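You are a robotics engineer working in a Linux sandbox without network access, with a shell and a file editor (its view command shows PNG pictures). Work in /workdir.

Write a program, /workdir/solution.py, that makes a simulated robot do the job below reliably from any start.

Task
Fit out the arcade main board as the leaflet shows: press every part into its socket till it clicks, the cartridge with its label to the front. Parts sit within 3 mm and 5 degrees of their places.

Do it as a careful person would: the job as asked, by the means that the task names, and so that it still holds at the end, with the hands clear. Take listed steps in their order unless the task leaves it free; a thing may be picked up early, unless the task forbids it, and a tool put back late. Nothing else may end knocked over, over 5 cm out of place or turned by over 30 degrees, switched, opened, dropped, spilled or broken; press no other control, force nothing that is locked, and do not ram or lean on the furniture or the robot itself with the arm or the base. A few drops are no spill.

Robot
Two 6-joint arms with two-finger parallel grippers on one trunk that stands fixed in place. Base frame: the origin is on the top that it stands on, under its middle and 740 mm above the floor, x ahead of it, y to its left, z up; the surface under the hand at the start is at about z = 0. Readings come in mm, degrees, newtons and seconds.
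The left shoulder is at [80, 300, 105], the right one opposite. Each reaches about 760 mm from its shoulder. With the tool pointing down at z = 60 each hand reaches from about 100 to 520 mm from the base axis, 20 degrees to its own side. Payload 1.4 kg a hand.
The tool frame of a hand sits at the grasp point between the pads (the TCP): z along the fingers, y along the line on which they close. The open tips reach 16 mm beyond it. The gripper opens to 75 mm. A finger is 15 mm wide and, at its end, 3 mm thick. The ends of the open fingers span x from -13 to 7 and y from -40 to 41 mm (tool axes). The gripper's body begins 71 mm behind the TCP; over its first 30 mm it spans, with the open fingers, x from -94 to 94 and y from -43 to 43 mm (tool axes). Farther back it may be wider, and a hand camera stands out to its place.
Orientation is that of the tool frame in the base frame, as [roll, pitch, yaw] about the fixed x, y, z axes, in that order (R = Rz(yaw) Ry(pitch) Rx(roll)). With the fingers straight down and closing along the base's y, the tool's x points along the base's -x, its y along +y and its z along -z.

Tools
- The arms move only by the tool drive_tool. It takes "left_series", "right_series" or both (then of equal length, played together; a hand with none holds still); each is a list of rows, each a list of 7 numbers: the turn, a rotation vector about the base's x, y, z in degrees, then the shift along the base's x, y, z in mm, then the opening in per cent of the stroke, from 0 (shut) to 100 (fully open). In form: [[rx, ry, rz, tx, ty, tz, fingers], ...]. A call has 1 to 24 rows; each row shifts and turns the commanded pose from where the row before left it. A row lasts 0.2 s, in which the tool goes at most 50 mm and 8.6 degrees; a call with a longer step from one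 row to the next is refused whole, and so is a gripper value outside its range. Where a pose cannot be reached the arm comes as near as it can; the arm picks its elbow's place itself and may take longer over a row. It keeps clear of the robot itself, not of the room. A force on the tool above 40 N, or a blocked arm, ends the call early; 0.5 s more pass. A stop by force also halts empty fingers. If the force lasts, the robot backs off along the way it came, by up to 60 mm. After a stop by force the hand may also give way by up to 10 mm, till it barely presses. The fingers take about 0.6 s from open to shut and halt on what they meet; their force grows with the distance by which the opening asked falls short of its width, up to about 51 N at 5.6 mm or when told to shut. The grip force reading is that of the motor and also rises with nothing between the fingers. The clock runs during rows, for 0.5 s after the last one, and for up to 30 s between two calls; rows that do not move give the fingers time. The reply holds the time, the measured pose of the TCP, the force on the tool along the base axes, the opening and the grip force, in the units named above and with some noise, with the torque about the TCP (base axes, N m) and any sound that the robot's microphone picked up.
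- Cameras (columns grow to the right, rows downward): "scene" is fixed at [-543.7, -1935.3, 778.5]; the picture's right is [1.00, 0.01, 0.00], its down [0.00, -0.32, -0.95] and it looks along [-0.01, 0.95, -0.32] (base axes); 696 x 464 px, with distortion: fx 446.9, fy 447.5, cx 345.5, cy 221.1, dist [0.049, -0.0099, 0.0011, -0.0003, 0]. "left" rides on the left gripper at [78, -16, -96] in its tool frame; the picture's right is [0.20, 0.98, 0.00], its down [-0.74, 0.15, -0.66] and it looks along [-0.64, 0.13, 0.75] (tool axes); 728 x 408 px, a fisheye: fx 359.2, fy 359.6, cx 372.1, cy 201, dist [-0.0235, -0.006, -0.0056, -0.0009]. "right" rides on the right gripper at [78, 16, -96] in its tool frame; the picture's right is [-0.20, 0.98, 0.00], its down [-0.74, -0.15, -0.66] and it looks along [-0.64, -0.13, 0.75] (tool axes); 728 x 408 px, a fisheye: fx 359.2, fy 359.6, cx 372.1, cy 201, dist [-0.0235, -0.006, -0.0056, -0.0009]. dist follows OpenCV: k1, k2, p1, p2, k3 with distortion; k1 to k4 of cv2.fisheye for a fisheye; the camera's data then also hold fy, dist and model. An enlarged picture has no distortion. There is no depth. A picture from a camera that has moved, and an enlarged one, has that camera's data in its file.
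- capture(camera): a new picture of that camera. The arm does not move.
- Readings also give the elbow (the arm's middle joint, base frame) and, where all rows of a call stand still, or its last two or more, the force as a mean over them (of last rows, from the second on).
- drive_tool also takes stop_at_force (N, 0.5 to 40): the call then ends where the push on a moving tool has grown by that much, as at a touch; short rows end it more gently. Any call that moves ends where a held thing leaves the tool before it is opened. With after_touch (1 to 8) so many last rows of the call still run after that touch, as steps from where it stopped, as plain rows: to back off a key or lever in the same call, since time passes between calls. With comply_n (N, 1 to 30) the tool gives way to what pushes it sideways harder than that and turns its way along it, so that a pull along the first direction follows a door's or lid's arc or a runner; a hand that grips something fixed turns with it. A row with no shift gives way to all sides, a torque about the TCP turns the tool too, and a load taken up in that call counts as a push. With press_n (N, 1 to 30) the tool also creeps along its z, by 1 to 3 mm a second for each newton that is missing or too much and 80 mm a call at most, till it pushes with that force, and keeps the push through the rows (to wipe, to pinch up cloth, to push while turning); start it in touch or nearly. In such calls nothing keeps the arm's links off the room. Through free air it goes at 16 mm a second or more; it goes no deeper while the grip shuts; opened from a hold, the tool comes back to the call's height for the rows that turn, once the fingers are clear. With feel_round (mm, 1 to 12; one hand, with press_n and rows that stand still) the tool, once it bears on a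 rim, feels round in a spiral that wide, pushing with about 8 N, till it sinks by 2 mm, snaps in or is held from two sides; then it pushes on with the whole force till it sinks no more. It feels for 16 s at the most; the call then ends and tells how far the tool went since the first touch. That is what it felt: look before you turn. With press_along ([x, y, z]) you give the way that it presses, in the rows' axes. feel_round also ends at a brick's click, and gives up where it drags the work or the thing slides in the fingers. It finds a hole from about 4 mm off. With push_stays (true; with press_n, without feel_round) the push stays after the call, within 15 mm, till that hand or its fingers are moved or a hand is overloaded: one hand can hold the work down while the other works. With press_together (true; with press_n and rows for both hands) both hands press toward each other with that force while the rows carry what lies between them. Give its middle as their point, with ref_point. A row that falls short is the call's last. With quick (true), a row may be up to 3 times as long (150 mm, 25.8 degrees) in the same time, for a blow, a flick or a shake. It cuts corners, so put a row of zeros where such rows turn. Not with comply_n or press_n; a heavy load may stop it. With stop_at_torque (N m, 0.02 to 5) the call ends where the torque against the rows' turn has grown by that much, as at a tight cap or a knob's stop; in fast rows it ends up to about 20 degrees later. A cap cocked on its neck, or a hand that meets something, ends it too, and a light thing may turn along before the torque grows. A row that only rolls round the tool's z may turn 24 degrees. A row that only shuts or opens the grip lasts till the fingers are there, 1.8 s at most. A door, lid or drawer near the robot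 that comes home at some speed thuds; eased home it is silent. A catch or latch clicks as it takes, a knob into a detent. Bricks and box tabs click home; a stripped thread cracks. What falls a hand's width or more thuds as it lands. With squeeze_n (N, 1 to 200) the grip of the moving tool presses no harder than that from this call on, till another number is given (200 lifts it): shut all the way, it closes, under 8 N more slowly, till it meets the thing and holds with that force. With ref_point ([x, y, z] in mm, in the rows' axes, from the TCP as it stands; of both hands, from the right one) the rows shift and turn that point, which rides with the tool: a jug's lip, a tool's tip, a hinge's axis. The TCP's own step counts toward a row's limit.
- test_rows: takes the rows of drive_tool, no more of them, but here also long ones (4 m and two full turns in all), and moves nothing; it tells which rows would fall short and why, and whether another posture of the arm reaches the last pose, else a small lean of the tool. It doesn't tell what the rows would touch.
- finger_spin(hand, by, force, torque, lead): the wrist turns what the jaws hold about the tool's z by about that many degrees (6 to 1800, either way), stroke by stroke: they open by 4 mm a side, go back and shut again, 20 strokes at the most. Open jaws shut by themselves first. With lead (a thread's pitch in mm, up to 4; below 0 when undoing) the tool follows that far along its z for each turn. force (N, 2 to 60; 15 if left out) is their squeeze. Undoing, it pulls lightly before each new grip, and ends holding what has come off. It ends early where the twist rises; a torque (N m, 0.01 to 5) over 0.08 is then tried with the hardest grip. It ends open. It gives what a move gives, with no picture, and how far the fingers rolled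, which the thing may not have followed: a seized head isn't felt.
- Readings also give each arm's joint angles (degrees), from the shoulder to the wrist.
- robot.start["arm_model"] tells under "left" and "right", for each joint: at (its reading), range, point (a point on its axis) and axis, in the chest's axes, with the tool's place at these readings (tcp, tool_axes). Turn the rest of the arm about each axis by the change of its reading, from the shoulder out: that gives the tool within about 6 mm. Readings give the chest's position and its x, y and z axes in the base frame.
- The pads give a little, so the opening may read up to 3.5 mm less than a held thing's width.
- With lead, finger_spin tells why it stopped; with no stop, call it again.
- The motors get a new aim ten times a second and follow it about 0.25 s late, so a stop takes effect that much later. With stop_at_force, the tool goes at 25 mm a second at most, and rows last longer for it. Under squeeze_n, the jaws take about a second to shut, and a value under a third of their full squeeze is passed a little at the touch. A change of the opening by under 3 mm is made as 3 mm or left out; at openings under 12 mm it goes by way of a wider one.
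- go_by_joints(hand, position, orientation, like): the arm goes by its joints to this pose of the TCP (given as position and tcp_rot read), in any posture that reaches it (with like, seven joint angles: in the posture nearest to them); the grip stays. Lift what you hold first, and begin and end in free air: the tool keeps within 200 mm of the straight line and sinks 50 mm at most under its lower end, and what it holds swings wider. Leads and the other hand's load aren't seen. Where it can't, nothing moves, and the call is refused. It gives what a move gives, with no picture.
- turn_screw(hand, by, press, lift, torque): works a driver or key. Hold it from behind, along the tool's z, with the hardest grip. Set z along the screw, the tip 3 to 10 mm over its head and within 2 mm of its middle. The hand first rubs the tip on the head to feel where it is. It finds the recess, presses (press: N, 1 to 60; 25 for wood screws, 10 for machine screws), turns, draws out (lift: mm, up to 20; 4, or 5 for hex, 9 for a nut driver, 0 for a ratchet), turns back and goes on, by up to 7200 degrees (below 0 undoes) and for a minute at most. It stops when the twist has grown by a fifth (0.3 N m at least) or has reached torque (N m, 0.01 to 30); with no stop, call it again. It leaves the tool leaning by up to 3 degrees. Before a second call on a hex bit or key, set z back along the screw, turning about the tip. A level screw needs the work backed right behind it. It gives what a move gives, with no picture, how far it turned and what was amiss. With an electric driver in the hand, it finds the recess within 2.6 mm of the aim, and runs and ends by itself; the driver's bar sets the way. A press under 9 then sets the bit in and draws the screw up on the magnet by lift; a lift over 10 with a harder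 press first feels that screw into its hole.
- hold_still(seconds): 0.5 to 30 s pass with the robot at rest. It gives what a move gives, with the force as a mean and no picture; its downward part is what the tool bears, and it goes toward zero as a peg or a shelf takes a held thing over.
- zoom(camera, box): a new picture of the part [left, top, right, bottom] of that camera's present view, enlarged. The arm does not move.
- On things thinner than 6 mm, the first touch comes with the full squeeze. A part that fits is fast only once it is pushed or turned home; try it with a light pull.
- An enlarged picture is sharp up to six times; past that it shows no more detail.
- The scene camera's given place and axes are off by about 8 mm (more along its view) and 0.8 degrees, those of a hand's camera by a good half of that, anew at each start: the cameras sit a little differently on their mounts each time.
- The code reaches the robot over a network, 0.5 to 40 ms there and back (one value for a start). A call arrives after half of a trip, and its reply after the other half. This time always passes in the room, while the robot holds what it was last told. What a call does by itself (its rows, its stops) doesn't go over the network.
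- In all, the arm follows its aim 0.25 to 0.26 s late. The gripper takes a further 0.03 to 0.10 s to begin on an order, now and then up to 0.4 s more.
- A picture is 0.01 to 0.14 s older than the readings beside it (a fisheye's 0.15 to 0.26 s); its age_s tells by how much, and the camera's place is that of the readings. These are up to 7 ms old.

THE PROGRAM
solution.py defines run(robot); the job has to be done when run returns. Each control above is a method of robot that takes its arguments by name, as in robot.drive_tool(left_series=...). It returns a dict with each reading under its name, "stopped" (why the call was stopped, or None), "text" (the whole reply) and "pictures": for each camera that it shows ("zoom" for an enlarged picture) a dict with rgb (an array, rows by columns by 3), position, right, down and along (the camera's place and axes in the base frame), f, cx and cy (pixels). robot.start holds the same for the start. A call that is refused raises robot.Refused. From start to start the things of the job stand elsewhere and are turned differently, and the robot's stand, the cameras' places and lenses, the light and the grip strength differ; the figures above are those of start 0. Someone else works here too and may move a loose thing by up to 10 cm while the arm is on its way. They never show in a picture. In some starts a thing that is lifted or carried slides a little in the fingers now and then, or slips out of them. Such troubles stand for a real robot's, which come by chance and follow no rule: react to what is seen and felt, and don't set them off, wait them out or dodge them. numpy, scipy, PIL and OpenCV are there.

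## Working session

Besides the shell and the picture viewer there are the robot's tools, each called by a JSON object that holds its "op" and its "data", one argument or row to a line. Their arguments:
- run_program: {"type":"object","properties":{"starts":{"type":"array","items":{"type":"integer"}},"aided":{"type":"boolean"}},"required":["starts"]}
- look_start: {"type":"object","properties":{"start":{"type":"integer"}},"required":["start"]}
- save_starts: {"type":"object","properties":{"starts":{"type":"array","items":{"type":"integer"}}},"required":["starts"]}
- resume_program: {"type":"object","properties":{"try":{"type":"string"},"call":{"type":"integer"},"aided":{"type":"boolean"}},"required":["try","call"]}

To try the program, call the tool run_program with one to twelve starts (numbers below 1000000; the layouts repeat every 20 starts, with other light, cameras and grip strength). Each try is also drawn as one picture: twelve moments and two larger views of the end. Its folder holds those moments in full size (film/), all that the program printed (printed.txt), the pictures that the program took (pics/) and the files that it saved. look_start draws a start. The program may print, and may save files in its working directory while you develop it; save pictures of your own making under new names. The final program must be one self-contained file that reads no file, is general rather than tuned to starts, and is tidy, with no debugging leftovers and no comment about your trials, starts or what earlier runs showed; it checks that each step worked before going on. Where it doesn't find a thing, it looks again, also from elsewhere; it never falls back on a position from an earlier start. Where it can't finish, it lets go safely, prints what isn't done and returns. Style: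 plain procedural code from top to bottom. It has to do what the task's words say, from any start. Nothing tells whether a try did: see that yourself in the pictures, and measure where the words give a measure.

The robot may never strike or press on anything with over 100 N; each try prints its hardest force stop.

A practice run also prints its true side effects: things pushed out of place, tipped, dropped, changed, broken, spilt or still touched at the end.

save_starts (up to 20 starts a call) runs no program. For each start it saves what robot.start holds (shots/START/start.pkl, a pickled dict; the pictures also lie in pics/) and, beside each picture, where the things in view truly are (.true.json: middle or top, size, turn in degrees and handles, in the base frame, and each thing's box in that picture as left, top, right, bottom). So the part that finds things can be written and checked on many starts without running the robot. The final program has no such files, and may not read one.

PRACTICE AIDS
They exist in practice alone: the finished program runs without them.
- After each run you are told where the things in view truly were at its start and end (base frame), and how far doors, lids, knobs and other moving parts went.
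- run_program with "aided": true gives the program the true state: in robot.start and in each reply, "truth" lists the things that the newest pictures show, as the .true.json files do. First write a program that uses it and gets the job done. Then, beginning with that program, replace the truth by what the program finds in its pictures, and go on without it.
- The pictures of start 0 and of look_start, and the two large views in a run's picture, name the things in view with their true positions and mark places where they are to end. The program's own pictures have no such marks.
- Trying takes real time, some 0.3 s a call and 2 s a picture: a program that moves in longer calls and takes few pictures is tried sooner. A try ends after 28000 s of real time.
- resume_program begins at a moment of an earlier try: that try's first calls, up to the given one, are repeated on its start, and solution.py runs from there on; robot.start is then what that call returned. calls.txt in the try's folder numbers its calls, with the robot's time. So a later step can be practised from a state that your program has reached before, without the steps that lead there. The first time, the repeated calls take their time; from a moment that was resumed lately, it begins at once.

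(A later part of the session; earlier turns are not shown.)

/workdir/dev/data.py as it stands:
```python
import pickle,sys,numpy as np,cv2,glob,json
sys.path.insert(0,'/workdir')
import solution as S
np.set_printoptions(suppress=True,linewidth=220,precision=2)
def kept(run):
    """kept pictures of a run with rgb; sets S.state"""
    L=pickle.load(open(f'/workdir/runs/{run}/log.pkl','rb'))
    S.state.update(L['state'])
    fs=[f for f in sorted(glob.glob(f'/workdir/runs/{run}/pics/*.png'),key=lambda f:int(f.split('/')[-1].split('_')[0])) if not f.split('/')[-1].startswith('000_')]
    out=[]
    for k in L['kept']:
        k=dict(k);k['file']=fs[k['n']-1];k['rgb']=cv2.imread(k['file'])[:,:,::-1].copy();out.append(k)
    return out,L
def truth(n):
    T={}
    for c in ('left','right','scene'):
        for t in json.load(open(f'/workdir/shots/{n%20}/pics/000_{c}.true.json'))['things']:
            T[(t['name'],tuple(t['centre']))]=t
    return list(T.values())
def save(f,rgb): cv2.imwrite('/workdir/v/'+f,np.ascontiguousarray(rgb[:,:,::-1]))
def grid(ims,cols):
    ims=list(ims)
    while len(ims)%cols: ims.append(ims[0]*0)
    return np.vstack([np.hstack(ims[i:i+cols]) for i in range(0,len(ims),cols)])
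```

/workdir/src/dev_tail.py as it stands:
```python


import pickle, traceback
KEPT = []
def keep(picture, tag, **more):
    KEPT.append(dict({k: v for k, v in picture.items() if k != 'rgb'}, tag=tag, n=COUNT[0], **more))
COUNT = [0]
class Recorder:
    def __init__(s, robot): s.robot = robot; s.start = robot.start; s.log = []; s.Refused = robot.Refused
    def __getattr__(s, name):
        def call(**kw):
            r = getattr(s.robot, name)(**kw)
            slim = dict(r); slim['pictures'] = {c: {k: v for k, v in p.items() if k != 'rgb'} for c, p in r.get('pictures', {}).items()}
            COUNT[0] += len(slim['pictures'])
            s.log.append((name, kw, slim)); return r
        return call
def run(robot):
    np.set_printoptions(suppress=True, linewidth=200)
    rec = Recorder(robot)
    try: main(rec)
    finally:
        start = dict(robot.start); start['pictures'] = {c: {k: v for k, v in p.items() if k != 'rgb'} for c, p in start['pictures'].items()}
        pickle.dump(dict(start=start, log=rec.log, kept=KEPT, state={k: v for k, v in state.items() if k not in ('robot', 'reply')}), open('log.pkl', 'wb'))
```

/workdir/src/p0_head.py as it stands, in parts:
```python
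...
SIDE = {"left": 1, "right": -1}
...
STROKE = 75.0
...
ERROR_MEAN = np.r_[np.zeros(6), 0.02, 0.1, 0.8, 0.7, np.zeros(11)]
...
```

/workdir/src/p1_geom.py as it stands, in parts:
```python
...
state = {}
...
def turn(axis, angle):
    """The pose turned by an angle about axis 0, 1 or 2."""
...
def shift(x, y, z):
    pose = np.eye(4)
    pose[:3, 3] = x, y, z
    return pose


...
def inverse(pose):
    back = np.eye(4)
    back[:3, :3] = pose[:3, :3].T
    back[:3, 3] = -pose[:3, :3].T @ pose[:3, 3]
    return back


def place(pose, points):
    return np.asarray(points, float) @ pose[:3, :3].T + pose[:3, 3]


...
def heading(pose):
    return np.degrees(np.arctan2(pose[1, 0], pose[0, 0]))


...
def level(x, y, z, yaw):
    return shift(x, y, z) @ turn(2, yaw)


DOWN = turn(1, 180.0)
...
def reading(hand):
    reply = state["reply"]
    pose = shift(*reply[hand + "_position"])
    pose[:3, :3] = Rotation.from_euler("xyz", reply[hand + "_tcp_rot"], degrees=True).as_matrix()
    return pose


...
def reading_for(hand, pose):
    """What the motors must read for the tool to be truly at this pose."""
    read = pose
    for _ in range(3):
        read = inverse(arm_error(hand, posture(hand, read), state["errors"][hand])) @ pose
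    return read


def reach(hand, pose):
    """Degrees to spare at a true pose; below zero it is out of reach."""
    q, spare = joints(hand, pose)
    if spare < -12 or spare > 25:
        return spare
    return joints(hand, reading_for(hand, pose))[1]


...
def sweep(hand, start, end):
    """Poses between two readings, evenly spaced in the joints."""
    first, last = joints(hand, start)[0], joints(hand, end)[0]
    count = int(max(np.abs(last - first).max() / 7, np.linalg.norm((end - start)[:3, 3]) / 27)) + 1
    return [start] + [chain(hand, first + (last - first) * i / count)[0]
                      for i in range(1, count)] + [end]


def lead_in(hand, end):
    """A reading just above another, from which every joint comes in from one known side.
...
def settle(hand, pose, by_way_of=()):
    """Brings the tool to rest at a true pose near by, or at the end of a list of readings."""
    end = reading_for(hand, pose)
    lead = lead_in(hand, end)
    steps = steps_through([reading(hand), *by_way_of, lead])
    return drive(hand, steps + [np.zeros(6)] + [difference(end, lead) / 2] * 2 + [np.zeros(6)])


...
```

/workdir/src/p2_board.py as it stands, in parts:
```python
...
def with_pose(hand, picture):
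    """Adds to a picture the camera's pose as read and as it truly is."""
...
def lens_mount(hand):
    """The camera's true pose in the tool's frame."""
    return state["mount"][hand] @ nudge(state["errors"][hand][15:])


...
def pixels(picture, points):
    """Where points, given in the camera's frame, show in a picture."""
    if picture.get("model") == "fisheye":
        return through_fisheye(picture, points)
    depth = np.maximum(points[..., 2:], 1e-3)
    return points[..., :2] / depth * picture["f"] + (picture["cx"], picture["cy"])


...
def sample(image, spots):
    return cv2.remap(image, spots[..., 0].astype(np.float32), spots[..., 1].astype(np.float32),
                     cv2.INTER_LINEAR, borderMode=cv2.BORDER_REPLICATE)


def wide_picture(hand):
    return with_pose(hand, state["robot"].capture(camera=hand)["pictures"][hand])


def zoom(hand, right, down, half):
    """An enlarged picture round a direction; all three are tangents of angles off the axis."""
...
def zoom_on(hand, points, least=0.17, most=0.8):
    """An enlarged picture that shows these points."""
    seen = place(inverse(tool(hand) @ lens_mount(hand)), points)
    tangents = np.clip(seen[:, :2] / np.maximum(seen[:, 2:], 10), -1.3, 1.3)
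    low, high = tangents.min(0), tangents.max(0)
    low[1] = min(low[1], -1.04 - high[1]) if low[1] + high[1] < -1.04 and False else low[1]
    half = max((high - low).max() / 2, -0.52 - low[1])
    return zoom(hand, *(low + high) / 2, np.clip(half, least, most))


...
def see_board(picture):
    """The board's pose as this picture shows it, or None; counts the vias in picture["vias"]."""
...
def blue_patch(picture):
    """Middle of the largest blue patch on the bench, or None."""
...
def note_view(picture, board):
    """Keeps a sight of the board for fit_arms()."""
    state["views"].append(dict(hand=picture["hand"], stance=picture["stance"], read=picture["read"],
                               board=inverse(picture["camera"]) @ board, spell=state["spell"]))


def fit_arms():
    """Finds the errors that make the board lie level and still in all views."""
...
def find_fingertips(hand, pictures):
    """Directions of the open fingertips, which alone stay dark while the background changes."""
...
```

View /workdir/v/a.png

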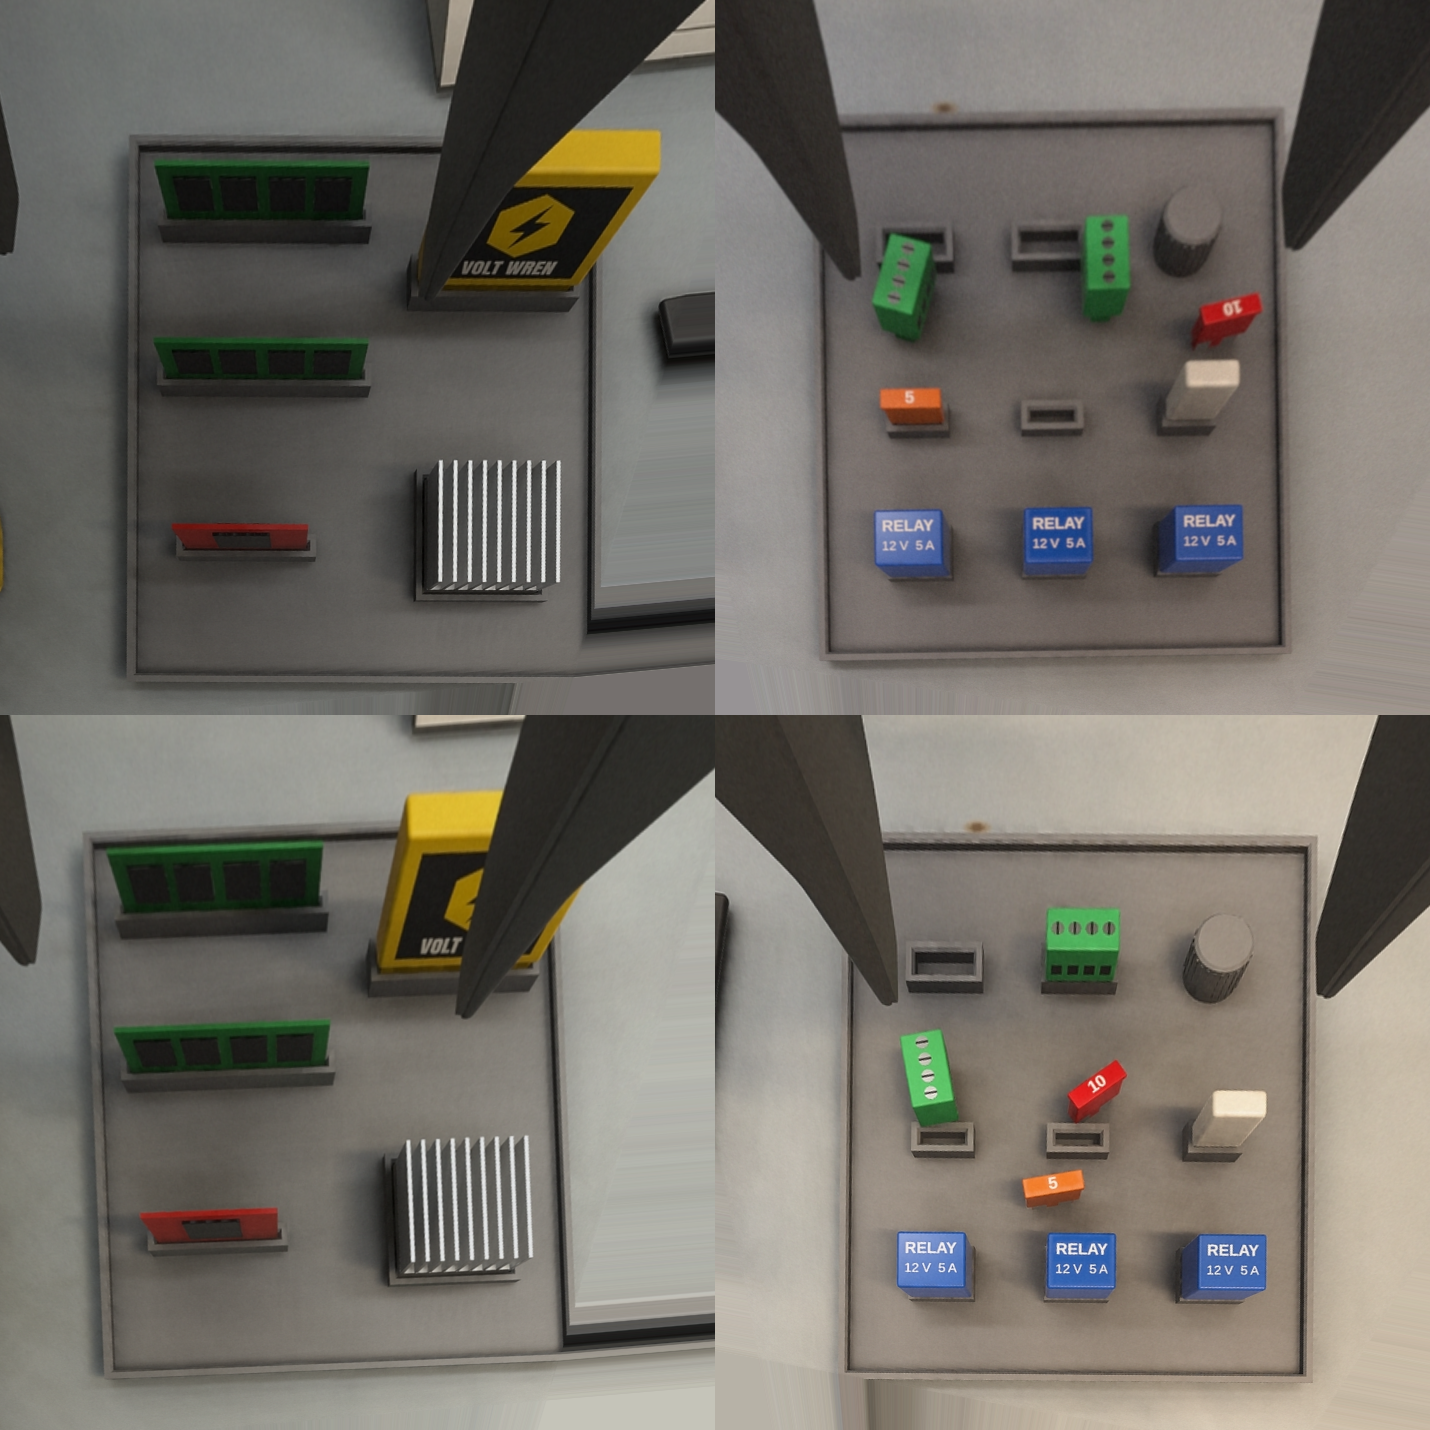

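```bash
cd /workdir/src; python3 - <<'E'
s=open('p2_board.py').read()
s=s.replace('''    low[1] = min(low[1], -1.04 - high[1]) if low[1] + high[1] < -1.04 and False else low[1]
''','')
open('p2_board.py','w').write(s)
E
cat > p3_tray.py <<'E'


# ---------------------------------------------------------------------------------------------
# Finding the trays

TRAY_HALF = np.array([85.0, 98.0])


def from_above(picture, height, xs, ys):
    """The picture laid out on a level grid, and where it shows that grid at all."""
    grid = np.stack(np.meshgrid(xs, ys, [height], indexing="ij"), -1)[:, :, 0]
    seen = place(inverse(picture["camera"]), grid)
    spots = pixels(picture, seen)
    rows, columns = picture["rgb"].shape[:2]
    shown = (spots > 2).all(2) & (spots < (columns - 3, rows - 3)).all(2) & (seen[..., 2] > 20)
    return grid, sample(picture["rgb"], spots).astype(np.float32), shown


def see_tray(hand, pictures):
    """The level pose of the grey rectangle on a hand's side, or None."""
    xs, ys = np.arange(30.0, 630, 1.5), np.arange(-300.0, 300, 1.5) + 290 * SIDE[hand]
    slopes, greys = [], []
    for picture in pictures:
        grid, rgb, shown = from_above(picture, 8.0, xs, ys)
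        if state["board"] is not None:
            shown &= (np.abs(place(inverse(state["board"]), grid)[..., :2]) > (131, 91)).any(2)
        light = np.log(cv2.GaussianBlur(rgb.mean(2), (0, 0), 0.7) + 10)
        shown = cv2.erode(shown.astype(np.uint8), np.ones((5, 5)))
        slopes.append(np.dstack(np.gradient(light)) * shown[..., None])
    best, middle = (0.0, None), (len(xs) - 1) / 2
    long, short = (np.round((TRAY_HALF[::-1] - 1.5) / 1.5)).astype(int)
    for yaw in np.arange(-90.0, 90, 1.5):
        warp = cv2.getRotationMatrix2D((middle, middle), -yaw, 1)
        turned = np.array([cv2.warpAffine(slope @ turn(2, yaw)[:2, :2].astype(np.float32), warp, slope.shape[:2])
                           for slope in slopes])
        edges = np.tanh((np.abs(turned) - 1.5 * np.abs(turned[..., ::-1])).clip(0).max(0) / 0.05)
        ends = cv2.blur(cv2.GaussianBlur(edges[..., 0], (0, 0), 1.5), (2 * short, 1))
        sides = cv2.blur(cv2.GaussianBlur(edges[..., 1], (0, 0), 1.5), (1, 2 * long))
        score = sum(np.sqrt(np.roll(lines, sign * half, axis).clip(0)) for sign in (1, -1)
                    for lines, half, axis in ((ends, long, 0), (sides, short, 1))) / 4
        at = np.unravel_index(score.argmax(), score.shape)
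        if score[at] > best[0]:
            offset = turn(2, yaw)[:2, :2] @ (np.array(at) - middle) * 1.5
            best = score[at], level(xs.mean() + offset[0], ys.mean() + offset[1], 0, yaw - 90)
    print("tray", best[0].round(2), best[1][:2, 3].round(1), heading(best[1]))
    return best[1] if best[0] > 0.4 else None
E
cat > t_survey.py <<'E'


def fly(hand, pose):
    end = reading_for(hand, pose)
    return settle(hand, pose, sweep(hand, reading(hand), lead_in(hand, end))[1:-1])


def facing(hand, x, y, z, roll=0.0, lean=0.0, side=0.0):
    """Tool pose whose heading is counted from the line out of the arm's foot."""
    out = np.degrees(np.arctan2(y - 300 * SIDE[hand], x - 60))
    return shift(x, y, z) @ turn(2, out) @ turn(1, -lean) @ turn(0, side) @ turn(2, roll) @ DOWN


def view_pose(hand, target, height, roll, side=0.0, ahead=-0.3):
    """A reachable pose from which the camera looks at a point from a tool height."""
    for lean in (0, 5, 10, 15, 20, 25, 30):
        pose = facing(hand, *target[:2], height, roll, lean, side)
        for _ in range(3):
            camera = pose @ lens_mount(hand)
            ray = camera[:3, :3] @ (0, ahead, 1)
            hit = camera[:3, 3] + ray * (target[2] - camera[2, 3]) / ray[2]
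            pose = facing(hand, *(pose[:2, 3] + target[:2] - hit[:2]), height, roll, lean, side)
        if reach(hand, pose) > 4:
            return pose


def calibrate(hand, target):
    pictures = []
    s = SIDE[hand]
    for height, roll, side, dx, dy in ((130, 0, 0, 0, 0), (125, 70, 8, -30, 30), (95, 30, -10, 40, 40), (95, -30, 0, -50, 0), (120, -80, 8, 0, -30), (90, -60, -8, 20, 40), (100, 0, 8, -20, -40)):
        aim = target + (dx, dy * s, 0)
        pose = view_pose(hand, aim, height, roll * s, side)
        if pose is None: print('no view'); continue
        ok = fly(hand, pose)
        picture = zoom(hand, 0, -0.25, 0.55)
        board = see_board(picture); keep(picture, 'cal', board=board)
        pictures.append(picture)
        if board is not None:
            note_view(picture, board)
            if len(pictures) == 1: fit_arms()
            target = state["board"][:3, 3]
    print(hand, 'vias', [p['vias'] for p in pictures])
    r = fit_arms()
    tips = find_fingertips(hand, pictures)
    if tips is not None:
        m = lens_mount(hand); rays = np.c_[tips, [1, 1]] @ m[:3, :3].T
        print('tips', [(m[:3, 3] + r * (15.6 - m[2, 3]) / r[2]).round(1) for r in rays])
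        state['tips'][hand] = tips
        r = fit_arms(); print('rms', r[42:].std().round(2))
    else: print('no tips')
    state['calibrated'][hand] = True


def main(robot):
    state.update(robot=robot, reply=robot.start, opening=dict(left=STROKE, right=STROKE), board=None, views=[], spell=0, tips={},
                 errors={hand: ERROR_MEAN.copy() for hand in SIDE}, calibrated=dict(left=False, right=False), mount={}, trays={})
    for hand in SIDE:
        state["mount"][hand] = inverse(reading(hand)) @ with_pose(hand, robot.start["pictures"][hand])["read"]
    middle = []
    for hand in SIDE:
        fly(hand, facing(hand, 250, 220 * SIDE[hand], 155, 0, 3))
        p = wide_picture(hand); keep(p, 'first')
        middle.append(blue_patch(p))
        fly(hand, facing(hand, 260, 370 * SIDE[hand], 150, 0, 3))
    target = np.mean([m for m in middle if m is not None], 0)
    for hand in SIDE:
        calibrate(hand, target)
        target = state['board'][:3, 3]
        pics = []
        for x, y in ((310, 220), (330, 330)):
            fly(hand, facing(hand, x, y * SIDE[hand], 165, 0, 8))
            pics.append(zoom(hand, 0, -0.35, 0.8)); keep(pics[-1], 'over')
        tray = state['trays'][hand] = see_tray(hand, pics)
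        for dx, roll in ((0, 0), (0, 75), (0, -75)):
            pose = view_pose(hand, tray[:3, 3] + (dx, 0, 15), 130, roll, 0, -0.45)
            if pose is None: print('no view'); continue
            fly(hand, pose); keep(zoom(hand, 0, -0.4, 0.62), 'tray')
        fly(hand, facing(hand, 260, 370 * SIDE[hand], 150, 0, 3))
    print('board', state['board'][:3, 3].round(1), heading(state['board']))
E
cat p0_head.py p1_geom.py p2_board.py p3_tray.py t_survey.py dev_tail.py > ../solution.py; cd ../dev; cat > c4.py <<'E'
from data import *
import time
for r in ('007_start14','007_start6'):
  K,L=kept(r)
  for h in S.SIDE:
    t=time.time();S.see_tray(h,[k for k in K if k['hand']==h][:2]);print(time.time()-t)
E
python3 c4.py
```

```text
tray 0.86 [352.5 236. ] -90.0
0.9508254528045654
tray 0.95 [ 366.  -288.5] -90.0
0.9474892616271973
tray 0.88 [366.  246.5] -90.0
1.005187749862671
tray 0.93 [ 363.  -297.5] -90.0
0.9584372043609619
```

{"op": "run_program", "data": {
  "starts": [20,21,22,23,24,25,26,27,28,29]
}}

```text
start 20: the program ran to its end; ended at 126 s after 59 calls; force stops 0; side effects: none; picture: runs/008_start20/film.png
truly, at the start (base frame, mm): arcade main board middle [408.0, -53.0, 16.0], turned -89.0 degrees; volume knob middle [420.0, -393.0, 14.0], turned -90.0 degrees; large heat sink middle [325.0, 143.0, 17.0], turned -90.0 degrees; memory card middle [436.0, 221.0, 21.0], turned -90.0 degrees; memory card middle [380.0, 221.0, 21.0], turned -90.0 degrees; sound card middle [320.0, 227.0, 23.0], turned -90.0 degrees; blue relay middle [310.0, -297.0, 20.0], turned -90.0 degrees; blue relay middle [310.0, -345.0, 20.0], turned -90.0 degrees; blue relay middle [310.0, -393.0, 20.0], turned -90.0 degrees; red fuse middle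 [358.0, -345.0, 16.0], turned -90.0 degrees; orange fuse middle [358.0, -297.0, 16.0], turned -90.0 degrees; terminal plug middle [420.0, -297.0, 17.0], turned -90.0 degrees; terminal plug middle [420.0, -345.0, 17.0], turned -90.0 degrees; wireless dongle middle [358.0, -393.0, 23.0], turned -90.0 degrees; game cartridge middle [415.0, 140.0, 36.0], turned -90.0 degrees; component tray middle [370.0, -345.0, 7.0], turned -90.0 degrees
truly, at the end (base frame, mm): arcade main board middle [408.0, -53.0, 16.0], turned -89.0 degrees; volume knob middle [420.0, -393.0, 14.0], turned -90.0 degrees; large heat sink middle [325.0, 143.0, 17.0], turned -90.0 degrees; memory card middle [436.0, 221.0, 21.0], turned -90.0 degrees; memory card middle [380.0, 221.0, 21.0], turned -90.0 degrees; sound card middle [320.0, 227.0, 23.0], turned -90.0 degrees; blue relay middle [310.0, -297.0, 20.0], turned -90.0 degrees; blue relay middle [310.0, -345.0, 20.0], turned -90.0 degrees; blue relay middle [310.0, -393.0, 20.0], turned -90.0 degrees; red fuse middle [358.0, -345.0, 16.0], turned -90.0 degrees; orange fuse middle [358.0, -297.0, 16.0], turned -90.0 degrees; terminal plug middle [420.0, -297.0, 17.0], turned -90.0 degrees; terminal plug middle [420.0, -345.0, 17.0], turned -90.0 degrees; wireless dongle middle [358.0, -393.0, 23.0], turned -90.0 degrees; game cartridge middle [415.0, 140.0, 36.0], turned -90.0 degrees; yellow t-shirt middle [349.0, 417.0, 32.0], its own corners (two of the hem, then the upper outer ends) [[345.0, 496.0, 1.0], [353.0, 424.0, 1.0], [251.0, 368.0, 1.0], [426.0, 472.0, 1.0]], the middle of its top edge [327.0, 333.0, 5.0], 20% lying open
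left vias [29, 27, 23, 22, 37, 25, 28]
tips [array([  5.8, -40.2,  15.6]), array([ 5.1, 39. , 15.6])]
rms 0.92
tray 0.91 [366.  186.5] -90.0
right vias [40, 35, 30, 28, 28, 35, 28]
tips [array([  3.7, -40.2,  15.6]), array([ 4. , 39.9, 15.6])]
rms 1.08
tray 0.91 [ 354. -350.] -90.0
board [401.9 -61.8  15.6] -90.03207393900325

start 21: the program ran to its end; ended at 123 s after 58 calls; force stops 0; side effects: none; picture: runs/008_start21/film.png
truly, at the start (base frame, mm): arcade main board middle [371.0, -35.0, 16.0], turned 104.0 degrees; volume knob middle [395.0, -341.0, 14.0], turned -112.0 degrees; large heat sink middle [334.0, 185.0, 17.0], turned -93.0 degrees; memory card middle [449.0, 256.0, 21.0], turned -93.0 degrees; memory card middle [393.0, 260.0, 21.0], turned -93.0 degrees; sound card middle [334.0, 269.0, 23.0], turned -93.0 degrees; blue relay middle [310.0, -247.0, 20.0], turned -88.0 degrees; blue relay middle [312.0, -295.0, 20.0], turned -88.0 degrees; blue relay middle [314.0, -343.0, 20.0], turned -88.0 degrees; red fuse middle [391.0, -266.0, 16.0], turned -12.0 degrees; orange fuse middle [358.0, -246.0, 16.0], turned -88.0 degrees; terminal plug middle [420.0, -244.0, 17.0], turned -88.0 degrees; terminal plug middle [422.0, -292.0, 17.0], turned -88.0 degrees; wireless dongle middle [362.0, -342.0, 23.0], turned -88.0 degrees; game cartridge middle [423.0, 177.0, 36.0], turned -93.0 degrees; component tray middle [372.0, -293.0, 7.0], turned -88.0 degrees
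truly, at the end (base frame, mm): arcade main board middle [371.0, -35.0, 16.0], turned 104.0 degrees; volume knob middle [395.0, -341.0, 14.0], turned -112.0 degrees; large heat sink middle [334.0, 185.0, 17.0], turned -93.0 degrees; memory card middle [449.0, 256.0, 21.0], turned -93.0 degrees; memory card middle [393.0, 260.0, 21.0], turned -93.0 degrees; sound card middle [334.0, 269.0, 23.0], turned -93.0 degrees; blue relay middle [310.0, -247.0, 20.0], turned -88.0 degrees; blue relay middle [312.0, -295.0, 20.0], turned -88.0 degrees; blue relay middle [314.0, -343.0, 20.0], turned -88.0 degrees; red fuse middle [391.0, -266.0, 16.0], turned -12.0 degrees; orange fuse middle [358.0, -246.0, 16.0], turned -88.0 degrees; terminal plug middle [420.0, -244.0, 17.0], turned -88.0 degrees; terminal plug middle [422.0, -292.0, 17.0], turned -88.0 degrees; wireless dongle middle [362.0, -342.0, 23.0], turned -88.0 degrees; game cartridge middle [423.0, 177.0, 36.0], turned -93.0 degrees; yellow t-shirt middle [349.0, 467.0, 32.0], its own corners (two of the hem, then the upper outer ends) [[345.0, 546.0, 1.0], [353.0, 474.0, 1.0], [251.0, 418.0, 1.0], [426.0, 522.0, 1.0]], the middle of its top edge [327.0, 383.0, 5.0], 20% lying open
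left vias [39, 43, 31, 33, 38, 36, 30]
tips [array([  5.3, -40.1,  15.6]), array([ 5.8, 38.3, 15.6])]
rms 0.83
tray 0.9 [361.  224.3] -94.5
right vias [45, 41, 26, 38, 41, 39, 37]
tips [array([  5.1, -39.3,  15.6]), array([ 5.1, 39.7, 15.6])]
rms 0.82
tray 0.91 [ 361.4 -288.3] -87.0
board [361.2 -30.4  15.6] 104.18805457842905

start 22: the program ran to its end; ended at 125 s after 60 calls; force stops 0; side effects: none; picture: runs/008_start22/film.png
truly, at the start (base frame, mm): arcade main board middle [253.0, 24.0, 16.0], turned -72.0 degrees; volume knob middle [320.0, -293.0, 14.0], turned -90.0 degrees; large heat sink middle [223.0, 239.0, 17.0], turned -89.0 degrees; memory card middle [333.0, 319.0, 21.0], turned -89.0 degrees; memory card middle [277.0, 318.0, 21.0], turned -89.0 degrees; sound card middle [217.0, 323.0, 23.0], turned -89.0 degrees; blue relay middle [236.0, -250.0, 20.0], turned -63.0 degrees; blue relay middle [210.0, -293.0, 20.0], turned -90.0 degrees; red fuse middle [275.0, -262.0, 16.0], turned 137.0 degrees; orange fuse middle [258.0, -197.0, 16.0], turned -90.0 degrees; terminal plug middle [291.0, -191.0, 17.0], turned 28.0 degrees; terminal plug middle [320.0, -245.0, 17.0], turned -90.0 degrees; wireless dongle middle [258.0, -293.0, 23.0], turned -90.0 degrees; game cartridge middle [313.0, 237.0, 36.0], turned -89.0 degrees; card tray middle [268.0, 282.0, 7.0], turned -89.0 degrees; component tray middle [270.0, -245.0, 7.0], turned -90.0 degrees
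truly, at the end (base frame, mm): arcade main board middle [253.0, 24.0, 16.0], turned -72.0 degrees; volume knob middle [320.0, -293.0, 14.0], turned -90.0 degrees; large heat sink middle [223.0, 239.0, 17.0], turned -89.0 degrees; memory card middle [333.0, 319.0, 21.0], turned -89.0 degrees; memory card middle [277.0, 318.0, 21.0], turned -89.0 degrees; sound card middle [217.0, 323.0, 23.0], turned -89.0 degrees; blue relay middle [210.0, -197.0, 20.0], turned -90.0 degrees; blue relay middle [236.0, -250.0, 20.0], turned -63.0 degrees; blue relay middle [210.0, -293.0, 20.0], turned -90.0 degrees; red fuse middle [275.0, -262.0, 16.0], turned 137.0 degrees; orange fuse middle [258.0, -197.0, 16.0], turned -90.0 degrees; terminal plug middle [291.0, -191.0, 17.0], turned 28.0 degrees; terminal plug middle [320.0, -245.0, 17.0], turned -90.0 degrees; wireless dongle middle [258.0, -293.0, 23.0], turned -90.0 degrees; game cartridge middle [313.0, 237.0, 36.0], turned -89.0 degrees; card tray middle [268.0, 282.0, 7.0], turned -89.0 degrees
left vias [43, 31, 28, 37, 44, 28, 39]
tips [array([  3.7, -39.7,  15.6]), array([ 3.4, 40.1, 15.6])]
rms 0.72
tray 0.66 [504.6 136.9] -1.5000000000000002
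right vias [43, 49, 34, 30, 34, 46, 28]
tips [array([  3.3, -40.7,  15.6]), array([ 3.1, 40.4, 15.6])]
rms 0.72
tray 0.69 [ 532.5 -113. ] -90.0
board [245.2  26.4  15.6] -72.07171302507214

start 23: the program ran to its end; ended at 122 s after 59 calls; force stops 0; side effects: none; picture: runs/008_start23/film.png
truly, at the start (base frame, mm): arcade main board middle [227.0, -15.0, 16.0], turned -168.0 degrees; volume knob middle [320.0, -293.0, 14.0], turned -90.0 degrees; large heat sink middle [224.0, 237.0, 17.0], turned -95.0 degrees; memory card middle [341.0, 306.0, 21.0], turned -95.0 degrees; memory card middle [285.0, 310.0, 21.0], turned -95.0 degrees; sound card middle [226.0, 321.0, 23.0], turned -95.0 degrees; blue relay middle [210.0, -245.0, 20.0], turned -90.0 degrees; blue relay middle [210.0, -293.0, 20.0], turned -90.0 degrees; red fuse middle [292.0, -201.0, 16.0], turned -86.0 degrees; orange fuse middle [258.0, -197.0, 16.0], turned -90.0 degrees; terminal plug middle [320.0, -197.0, 17.0], turned -90.0 degrees; terminal plug middle [320.0, -245.0, 17.0], turned -90.0 degrees; wireless dongle middle [258.0, -293.0, 23.0], turned -90.0 degrees; game cartridge middle [313.0, 227.0, 36.0], turned -95.0 degrees; card tray middle [272.0, 275.0, 7.0], turned -95.0 degrees; component tray middle [270.0, -245.0, 7.0], turned -90.0 degrees
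truly, at the end (base frame, mm): arcade main board middle [227.0, -15.0, 16.0], turned -168.0 degrees; volume knob middle [320.0, -293.0, 14.0], turned -90.0 degrees; large heat sink middle [224.0, 237.0, 17.0], turned -95.0 degrees; memory card middle [341.0, 306.0, 21.0], turned -95.0 degrees; memory card middle [285.0, 310.0, 21.0], turned -95.0 degrees; sound card middle [226.0, 321.0, 23.0], turned -95.0 degrees; blue relay middle [210.0, -197.0, 20.0], turned -90.0 degrees; blue relay middle [210.0, -245.0, 20.0], turned -90.0 degrees; blue relay middle [210.0, -293.0, 20.0], turned -90.0 degrees; red fuse middle [292.0, -201.0, 16.0], turned -86.0 degrees; orange fuse middle [258.0, -197.0, 16.0], turned -90.0 degrees; terminal plug middle [320.0, -197.0, 17.0], turned -90.0 degrees; terminal plug middle [320.0, -245.0, 17.0], turned -90.0 degrees; wireless dongle middle [258.0, -293.0, 23.0], turned -90.0 degrees; game cartridge middle [313.0, 227.0, 36.0], turned -95.0 degrees; card tray middle [272.0, 275.0, 7.0], turned -95.0 degrees
left vias [45, 34, 28, 40, 40, 27, 36]
tips [array([  7.4, -38.6,  15.6]), array([ 7.7, 38.8, 15.6])]
rms 1.09
tray 0.65 [544.5 371. ] -180.0
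right vias [48, 45, 25, 40, 41, 38, 36]
tips [array([  6.8, -37.6,  15.6]), array([ 6.8, 40.6, 15.6])]
rms 1.19
tray 0.67 [ 476.2 -152.8] -1.5000000000000002
board [223.  -17.2  15.6] -167.6863067762804

start 24: the program ran to its end; ended at 128 s after 61 calls; force stops 0; side effects: none; picture: runs/008_start24/film.png
truly, at the start (base frame, mm): arcade main board middle [300.0, -153.0, 16.0], turned -178.0 degrees; volume knob middle [356.0, -452.0, 14.0], turned 45.0 degrees; large heat sink middle [311.0, 83.0, 17.0], turned 165.0 degrees; memory card middle [387.0, 166.0, 21.0], turned -97.0 degrees; memory card middle [331.0, 173.0, 21.0], turned -97.0 degrees; sound card middle [273.0, 186.0, 23.0], turned -97.0 degrees; blue relay middle [280.0, -351.0, 20.0], turned 37.0 degrees; blue relay middle [260.0, -395.0, 20.0], turned -90.0 degrees; blue relay middle [260.0, -443.0, 20.0], turned -90.0 degrees; red fuse middle [345.0, -398.0, 16.0], turned -98.0 degrees; orange fuse middle [321.0, -351.0, 16.0], turned -123.0 degrees; terminal plug middle [370.0, -347.0, 17.0], turned -90.0 degrees; terminal plug middle [370.0, -395.0, 17.0], turned -90.0 degrees; wireless dongle middle [308.0, -443.0, 23.0], turned -90.0 degrees; game cartridge middle [356.0, 88.0, 36.0], turned -97.0 degrees; yellow t-shirt middle [299.0, 367.0, 32.0], its own corners (two of the hem, then the upper outer ends) [[295.0, 446.0, 1.0], [303.0, 374.0, 1.0], [201.0, 318.0, 1.0], [376.0, 422.0, 1.0]], the middle of its top edge [277.0, 283.0, 5.0], 20% lying open
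truly, at the end (base frame, mm): arcade main board middle [300.0, -153.0, 16.0], turned -178.0 degrees; volume knob middle [356.0, -452.0, 14.0], turned 45.0 degrees; large heat sink middle [311.0, 83.0, 17.0], turned 165.0 degrees; memory card middle [387.0, 166.0, 21.0], turned -97.0 degrees; memory card middle [331.0, 173.0, 21.0], turned -97.0 degrees; sound card middle [273.0, 186.0, 23.0], turned -97.0 degrees; blue relay middle [280.0, -351.0, 20.0], turned 37.0 degrees; blue relay middle [260.0, -395.0, 20.0], turned -90.0 degrees; blue relay middle [260.0, -443.0, 20.0], turned -90.0 degrees; red fuse middle [345.0, -398.0, 16.0], turned -98.0 degrees; orange fuse middle [321.0, -351.0, 16.0], turned -123.0 degrees; terminal plug middle [370.0, -347.0, 17.0], turned -90.0 degrees; terminal plug middle [370.0, -395.0, 17.0], turned -90.0 degrees; wireless dongle middle [308.0, -443.0, 23.0], turned -90.0 degrees; game cartridge middle [356.0, 88.0, 36.0], turned -97.0 degrees; yellow t-shirt middle [299.0, 367.0, 32.0], its own corners (two of the hem, then the upper outer ends) [[295.0, 446.0, 1.0], [303.0, 374.0, 1.0], [201.0, 318.0, 1.0], [376.0, 422.0, 1.0]], the middle of its top edge [277.0, 283.0, 5.0], 20% lying open
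left vias [35, 31, 21, 34, 40, 22, 32]
tips [array([  6.2, -40. ,  15.6]), array([ 6.4, 38.2, 15.6])]
rms 0.89
tray 0.73 [313.9 136.3] -96.00000000000001
right vias [43, 44, 22, 41, 45, 36, 40]
tips [array([  4.9, -39.7,  15.6]), array([ 4.7, 39.6, 15.6])]
rms 1.0
tray 0.76 [ 540. -194.] -180.0
board [ 282.9 -156.4   15.6] -178.68049001139417

start 25: the program ran to its end; ended at 124 s after 59 calls; force stops 0; side effects: none; picture: runs/008_start25/film.png
truly, at the start (base frame, mm): arcade main board middle [321.0, 38.0, 16.0], turned -89.0 degrees; volume knob middle [370.0, -243.0, 14.0], turned -90.0 degrees; large heat sink middle [274.0, 302.0, 17.0], turned -90.0 degrees; memory card middle [385.0, 380.0, 21.0], turned -90.0 degrees; memory card middle [329.0, 380.0, 21.0], turned -90.0 degrees; sound card middle [269.0, 386.0, 23.0], turned -90.0 degrees; blue relay middle [260.0, -147.0, 20.0], turned -90.0 degrees; blue relay middle [260.0, -195.0, 20.0], turned -90.0 degrees; blue relay middle [260.0, -243.0, 20.0], turned -90.0 degrees; red fuse middle [308.0, -195.0, 16.0], turned -90.0 degrees; orange fuse middle [341.0, -217.0, 16.0], turned -2.0 degrees; terminal plug middle [337.0, -181.0, 17.0], turned -68.0 degrees; terminal plug middle [370.0, -195.0, 17.0], turned -90.0 degrees; wireless dongle middle [308.0, -243.0, 23.0], turned -90.0 degrees; game cartridge middle [364.0, 299.0, 36.0], turned -90.0 degrees; card tray middle [319.0, 344.0, 7.0], turned -90.0 degrees
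truly, at the end (base frame, mm): arcade main board middle [321.0, 38.0, 16.0], turned -89.0 degrees; volume knob middle [370.0, -243.0, 14.0], turned -90.0 degrees; large heat sink middle [274.0, 302.0, 17.0], turned -90.0 degrees; memory card middle [385.0, 380.0, 21.0], turned -90.0 degrees; memory card middle [329.0, 380.0, 21.0], turned -90.0 degrees; sound card middle [269.0, 386.0, 23.0], turned -90.0 degrees; blue relay middle [260.0, -147.0, 20.0], turned -90.0 degrees; blue relay middle [260.0, -195.0, 20.0], turned -90.0 degrees; blue relay middle [260.0, -243.0, 20.0], turned -90.0 degrees; red fuse middle [308.0, -195.0, 16.0], turned -90.0 degrees; orange fuse middle [341.0, -217.0, 16.0], turned -2.0 degrees; terminal plug middle [337.0, -181.0, 17.0], turned -68.0 degrees; terminal plug middle [370.0, -195.0, 17.0], turned -90.0 degrees; wireless dongle middle [308.0, -243.0, 23.0], turned -90.0 degrees; game cartridge middle [364.0, 299.0, 36.0], turned -90.0 degrees; card tray middle [319.0, 344.0, 7.0], turned -90.0 degrees
left vias [39, 31, 23, 31, 43, 32, 35]
tips [array([  4.7, -39.7,  15.6]), array([ 4.5, 40.7, 15.6])]
rms 0.96
tray 0.72 [320.8 339.7] -91.5
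right vias [38, 46, 30, 29, 35, 44, 28]
tips [array([  4.7, -39.3,  15.6]), array([ 4.8, 40.5, 15.6])]
rms 0.92
tray 0.8 [ 322.5 -195.5] -90.0
board [323.2  39.5  15.6] -88.72269040411126

start 26: the program ran to its end; ended at 127 s after 59 calls; force stops 0; side effects: none; picture: runs/008_start26/film.png
truly, at the start (base frame, mm): arcade main board middle [376.0, -30.0, 16.0], turned 83.0 degrees; volume knob middle [420.0, -343.0, 14.0], turned -90.0 degrees; large heat sink middle [324.0, 197.0, 17.0], turned -88.0 degrees; memory card middle [433.0, 278.0, 21.0], turned -88.0 degrees; memory card middle [377.0, 277.0, 21.0], turned -88.0 degrees; sound card middle [317.0, 281.0, 23.0], turned -88.0 degrees; blue relay middle [310.0, -247.0, 20.0], turned -90.0 degrees; blue relay middle [310.0, -295.0, 20.0], turned -90.0 degrees; blue relay middle [310.0, -343.0, 20.0], turned -90.0 degrees; red fuse middle [370.0, -300.0, 16.0], turned -54.0 degrees; orange fuse middle [337.0, -286.0, 16.0], turned -80.0 degrees; terminal plug middle [374.0, -244.0, 17.0], turned -169.0 degrees; terminal plug middle [420.0, -295.0, 17.0], turned -90.0 degrees; wireless dongle middle [358.0, -343.0, 23.0], turned -90.0 degrees; game cartridge middle [414.0, 197.0, 36.0], turned -88.0 degrees; component tray middle [370.0, -295.0, 7.0], turned -90.0 degrees
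truly, at the end (base frame, mm): arcade main board middle [323.0, 3.0, 16.0], turned 82.0 degrees; volume knob middle [420.0, -343.0, 14.0], turned -90.0 degrees; large heat sink middle [324.0, 197.0, 17.0], turned -88.0 degrees; memory card middle [433.0, 278.0, 21.0], turned -88.0 degrees; memory card middle [377.0, 277.0, 21.0], turned -88.0 degrees; sound card middle [317.0, 281.0, 23.0], turned -88.0 degrees; blue relay middle [310.0, -247.0, 20.0], turned -90.0 degrees; blue relay middle [310.0, -295.0, 20.0], turned -90.0 degrees; blue relay middle [310.0, -343.0, 20.0], turned -90.0 degrees; red fuse middle [370.0, -300.0, 16.0], turned -54.0 degrees; orange fuse middle [337.0, -286.0, 16.0], turned -80.0 degrees; terminal plug middle [374.0, -244.0, 17.0], turned -169.0 degrees; terminal plug middle [420.0, -295.0, 17.0], turned -90.0 degrees; wireless dongle middle [358.0, -343.0, 23.0], turned -90.0 degrees; game cartridge middle [414.0, 197.0, 36.0], turned -88.0 degrees; yellow t-shirt middle [349.0, 467.0, 32.0], its own corners (two of the hem, then the upper outer ends) [[345.0, 546.0, 1.0], [353.0, 474.0, 1.0], [251.0, 418.0, 1.0], [426.0, 522.0, 1.0]], the middle of its top edge [327.0, 383.0, 5.0], 20% lying open
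left vias [37, 42, 29, 33, 23, 24, 21]
tips [array([  5.6, -38.9,  15.6]), array([ 5.1, 40.2, 15.6])]
rms 1.83
tray 0.93 [366. 248.] -90.0
right vias [46, 42, 24, 36, 41, 42, 38]
tips [array([  4.3, -40. ,  15.6]), array([ 4.6, 39.9, 15.6])]
rms 1.46
tray 0.92 [ 360.  -297.5] -90.0
board [320.    1.6  15.6] 81.29536261666449

start 27: the program ran to its end; ended at 123 s after 59 calls; force stops 0; side effects: none; picture: runs/008_start27/film.png
truly, at the start (base frame, mm): arcade main board middle [317.0, 34.0, 16.0], turned -3.0 degrees; volume knob middle [370.0, -293.0, 14.0], turned -90.0 degrees; large heat sink middle [275.0, 241.0, 17.0], turned -88.0 degrees; memory card middle [383.0, 324.0, 21.0], turned -88.0 degrees; memory card middle [327.0, 321.0, 21.0], turned -88.0 degrees; sound card middle [267.0, 325.0, 23.0], turned -88.0 degrees; blue relay middle [260.0, -197.0, 20.0], turned -90.0 degrees; blue relay middle [260.0, -245.0, 20.0], turned -90.0 degrees; blue relay middle [260.0, -293.0, 20.0], turned -90.0 degrees; red fuse middle [308.0, -245.0, 16.0], turned -90.0 degrees; orange fuse middle [308.0, -197.0, 16.0], turned -90.0 degrees; terminal plug middle [370.0, -197.0, 17.0], turned -90.0 degrees; terminal plug middle [370.0, -245.0, 17.0], turned -90.0 degrees; wireless dongle middle [308.0, -293.0, 23.0], turned -90.0 degrees; game cartridge middle [365.0, 242.0, 36.0], turned -88.0 degrees; card tray middle [318.0, 285.0, 7.0], turned -88.0 degrees
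truly, at the end (base frame, mm): arcade main board middle [317.0, 34.0, 16.0], turned -3.0 degrees; volume knob middle [370.0, -293.0, 14.0], turned -90.0 degrees; large heat sink middle [275.0, 241.0, 17.0], turned -88.0 degrees; memory card middle [383.0, 324.0, 21.0], turned -88.0 degrees; memory card middle [327.0, 321.0, 21.0], turned -88.0 degrees; sound card middle [267.0, 325.0, 23.0], turned -88.0 degrees; blue relay middle [260.0, -197.0, 20.0], turned -90.0 degrees; blue relay middle [260.0, -245.0, 20.0], turned -90.0 degrees; blue relay middle [260.0, -293.0, 20.0], turned -90.0 degrees; red fuse middle [308.0, -245.0, 16.0], turned -90.0 degrees; orange fuse middle [308.0, -197.0, 16.0], turned -90.0 degrees; terminal plug middle [370.0, -197.0, 17.0], turned -90.0 degrees; terminal plug middle [370.0, -245.0, 17.0], turned -90.0 degrees; wireless dongle middle [308.0, -293.0, 23.0], turned -90.0 degrees; game cartridge middle [365.0, 242.0, 36.0], turned -88.0 degrees; card tray middle [318.0, 285.0, 7.0], turned -88.0 degrees
left vias [46, 32, 34, 35, 42, 38, 34]
tips [array([  5.6, -39.7,  15.6]), array([ 5.7, 38.2, 15.6])]
rms 0.63
tray 0.68 [303. 284.] -90.0
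right vias [45, 44, 35, 34, 35, 47, 34]
tips [array([  3.9, -40.3,  15.6]), array([ 4. , 40. , 15.6])]
rms 0.73
tray 0.69 [ 308.7 -242.9] -91.5
board [304.6  36.9  15.6] -2.314516272056885

start 28: the program ran to its end; ended at 122 s after 58 calls; force stops 0; side effects: none; picture: runs/008_start28/film.png
truly, at the start (base frame, mm): arcade main board middle [329.0, 20.0, 16.0], turned 78.0 degrees; volume knob middle [420.0, -293.0, 14.0], turned -90.0 degrees; large heat sink middle [318.0, 245.0, 17.0], turned -91.0 degrees; memory card middle [431.0, 320.0, 21.0], turned -91.0 degrees; memory card middle [375.0, 322.0, 21.0], turned -91.0 degrees; sound card middle [316.0, 329.0, 23.0], turned -91.0 degrees; blue relay middle [310.0, -197.0, 20.0], turned -90.0 degrees; blue relay middle [310.0, -245.0, 20.0], turned -90.0 degrees; blue relay middle [310.0, -293.0, 20.0], turned -90.0 degrees; red fuse middle [349.0, -206.0, 16.0], turned 126.0 degrees; orange fuse middle [429.0, -228.0, 16.0], turned -5.0 degrees; terminal plug middle [420.0, -197.0, 17.0], turned -90.0 degrees; terminal plug middle [391.0, -218.0, 17.0], turned -95.0 degrees; wireless dongle middle [358.0, -293.0, 23.0], turned -90.0 degrees; game cartridge middle [408.0, 240.0, 36.0], turned -91.0 degrees; card tray middle [364.0, 286.0, 7.0], turned -91.0 degrees
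truly, at the end (base frame, mm): arcade main board middle [329.0, 20.0, 16.0], turned 78.0 degrees; volume knob middle [420.0, -293.0, 14.0], turned -90.0 degrees; large heat sink middle [318.0, 245.0, 17.0], turned -91.0 degrees; memory card middle [431.0, 320.0, 21.0], turned -91.0 degrees; memory card middle [375.0, 322.0, 21.0], turned -91.0 degrees; sound card middle [316.0, 329.0, 23.0], turned -91.0 degrees; blue relay middle [310.0, -197.0, 20.0], turned -90.0 degrees; blue relay middle [310.0, -245.0, 20.0], turned -90.0 degrees; blue relay middle [310.0, -293.0, 20.0], turned -90.0 degrees; red fuse middle [349.0, -206.0, 16.0], turned 126.0 degrees; orange fuse middle [429.0, -228.0, 16.0], turned -5.0 degrees; terminal plug middle [420.0, -197.0, 17.0], turned -90.0 degrees; terminal plug middle [391.0, -218.0, 17.0], turned -95.0 degrees; wireless dongle middle [358.0, -293.0, 23.0], turned -90.0 degrees; game cartridge middle [408.0, 240.0, 36.0], turned -91.0 degrees; card tray middle [364.0, 286.0, 7.0], turned -91.0 degrees
left vias [45, 35, 32, 33, 35, 36, 31]
tips [array([  6.7, -39. ,  15.6]), array([ 7.2, 38.8, 15.6])]
rms 0.94
tray 0.92 [363.  288.2] -93.0
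right vias [37, 43, 26, 29, 37, 32, 33]
tips [array([  3.8, -40.7,  15.6]), array([ 4.7, 39.7, 15.6])]
rms 1.11
tray 0.92 [ 361.5 -248. ] -90.0
board [328.3  17.1  15.6] 77.55271935412951

start 29: the program ran to its end; ended at 124 s after 59 calls; force stops 0; side effects: none; picture: runs/008_start29/film.png
truly, at the start (base frame, mm): arcade main board middle [372.0, 23.0, 16.0], turned 106.0 degrees; volume knob middle [423.0, -297.0, 14.0], turned -89.0 degrees; large heat sink middle [336.0, 252.0, 17.0], turned -84.0 degrees; memory card middle [439.0, 341.0, 21.0], turned -84.0 degrees; memory card middle [383.0, 335.0, 21.0], turned -84.0 degrees; sound card middle [323.0, 335.0, 23.0], turned -84.0 degrees; blue relay middle [311.0, -203.0, 20.0], turned -89.0 degrees; blue relay middle [312.0, -251.0, 20.0], turned -89.0 degrees; blue relay middle [313.0, -299.0, 20.0], turned -89.0 degrees; red fuse middle [346.0, -270.0, 16.0], turned 27.0 degrees; orange fuse middle [359.0, -202.0, 16.0], turned -89.0 degrees; terminal plug middle [421.0, -201.0, 17.0], turned -89.0 degrees; terminal plug middle [403.0, -261.0, 17.0], turned -77.0 degrees; wireless dongle middle [361.0, -298.0, 23.0], turned -89.0 degrees; game cartridge middle [426.0, 258.0, 36.0], turned -84.0 degrees; card tray middle [377.0, 299.0, 7.0], turned -84.0 degrees
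truly, at the end (base frame, mm): arcade main board middle [372.0, 23.0, 16.0], turned 106.0 degrees; volume knob middle [423.0, -297.0, 14.0], turned -89.0 degrees; large heat sink middle [336.0, 252.0, 17.0], turned -84.0 degrees; memory card middle [439.0, 341.0, 21.0], turned -84.0 degrees; memory card middle [383.0, 335.0, 21.0], turned -84.0 degrees; sound card middle [323.0, 335.0, 23.0], turned -84.0 degrees; blue relay middle [311.0, -203.0, 20.0], turned -89.0 degrees; blue relay middle [312.0, -251.0, 20.0], turned -89.0 degrees; blue relay middle [313.0, -299.0, 20.0], turned -89.0 degrees; red fuse middle [346.0, -270.0, 16.0], turned 27.0 degrees; orange fuse middle [359.0, -202.0, 16.0], turned -89.0 degrees; terminal plug middle [421.0, -201.0, 17.0], turned -89.0 degrees; terminal plug middle [403.0, -261.0, 17.0], turned -77.0 degrees; wireless dongle middle [361.0, -298.0, 23.0], turned -89.0 degrees; game cartridge middle [426.0, 258.0, 36.0], turned -84.0 degrees; card tray middle [377.0, 299.0, 7.0], turned -84.0 degrees
left vias [41, 41, 31, 34, 38, 41, 30]
tips [array([  6.3, -38.2,  15.6]), array([ 6.2, 39.5, 15.6])]
rms 1.16
tray 0.92 [370.4 291.7] -85.5
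right vias [45, 39, 26, 30, 38, 33, 36]
tips [array([  4.6, -38.7,  15.6]), array([ 5. , 40.9, 15.6])]
rms 1.07
tray 0.92 [ 368.  -251.5] -88.5
board [372.   23.5  15.6] 106.40255080764543
```

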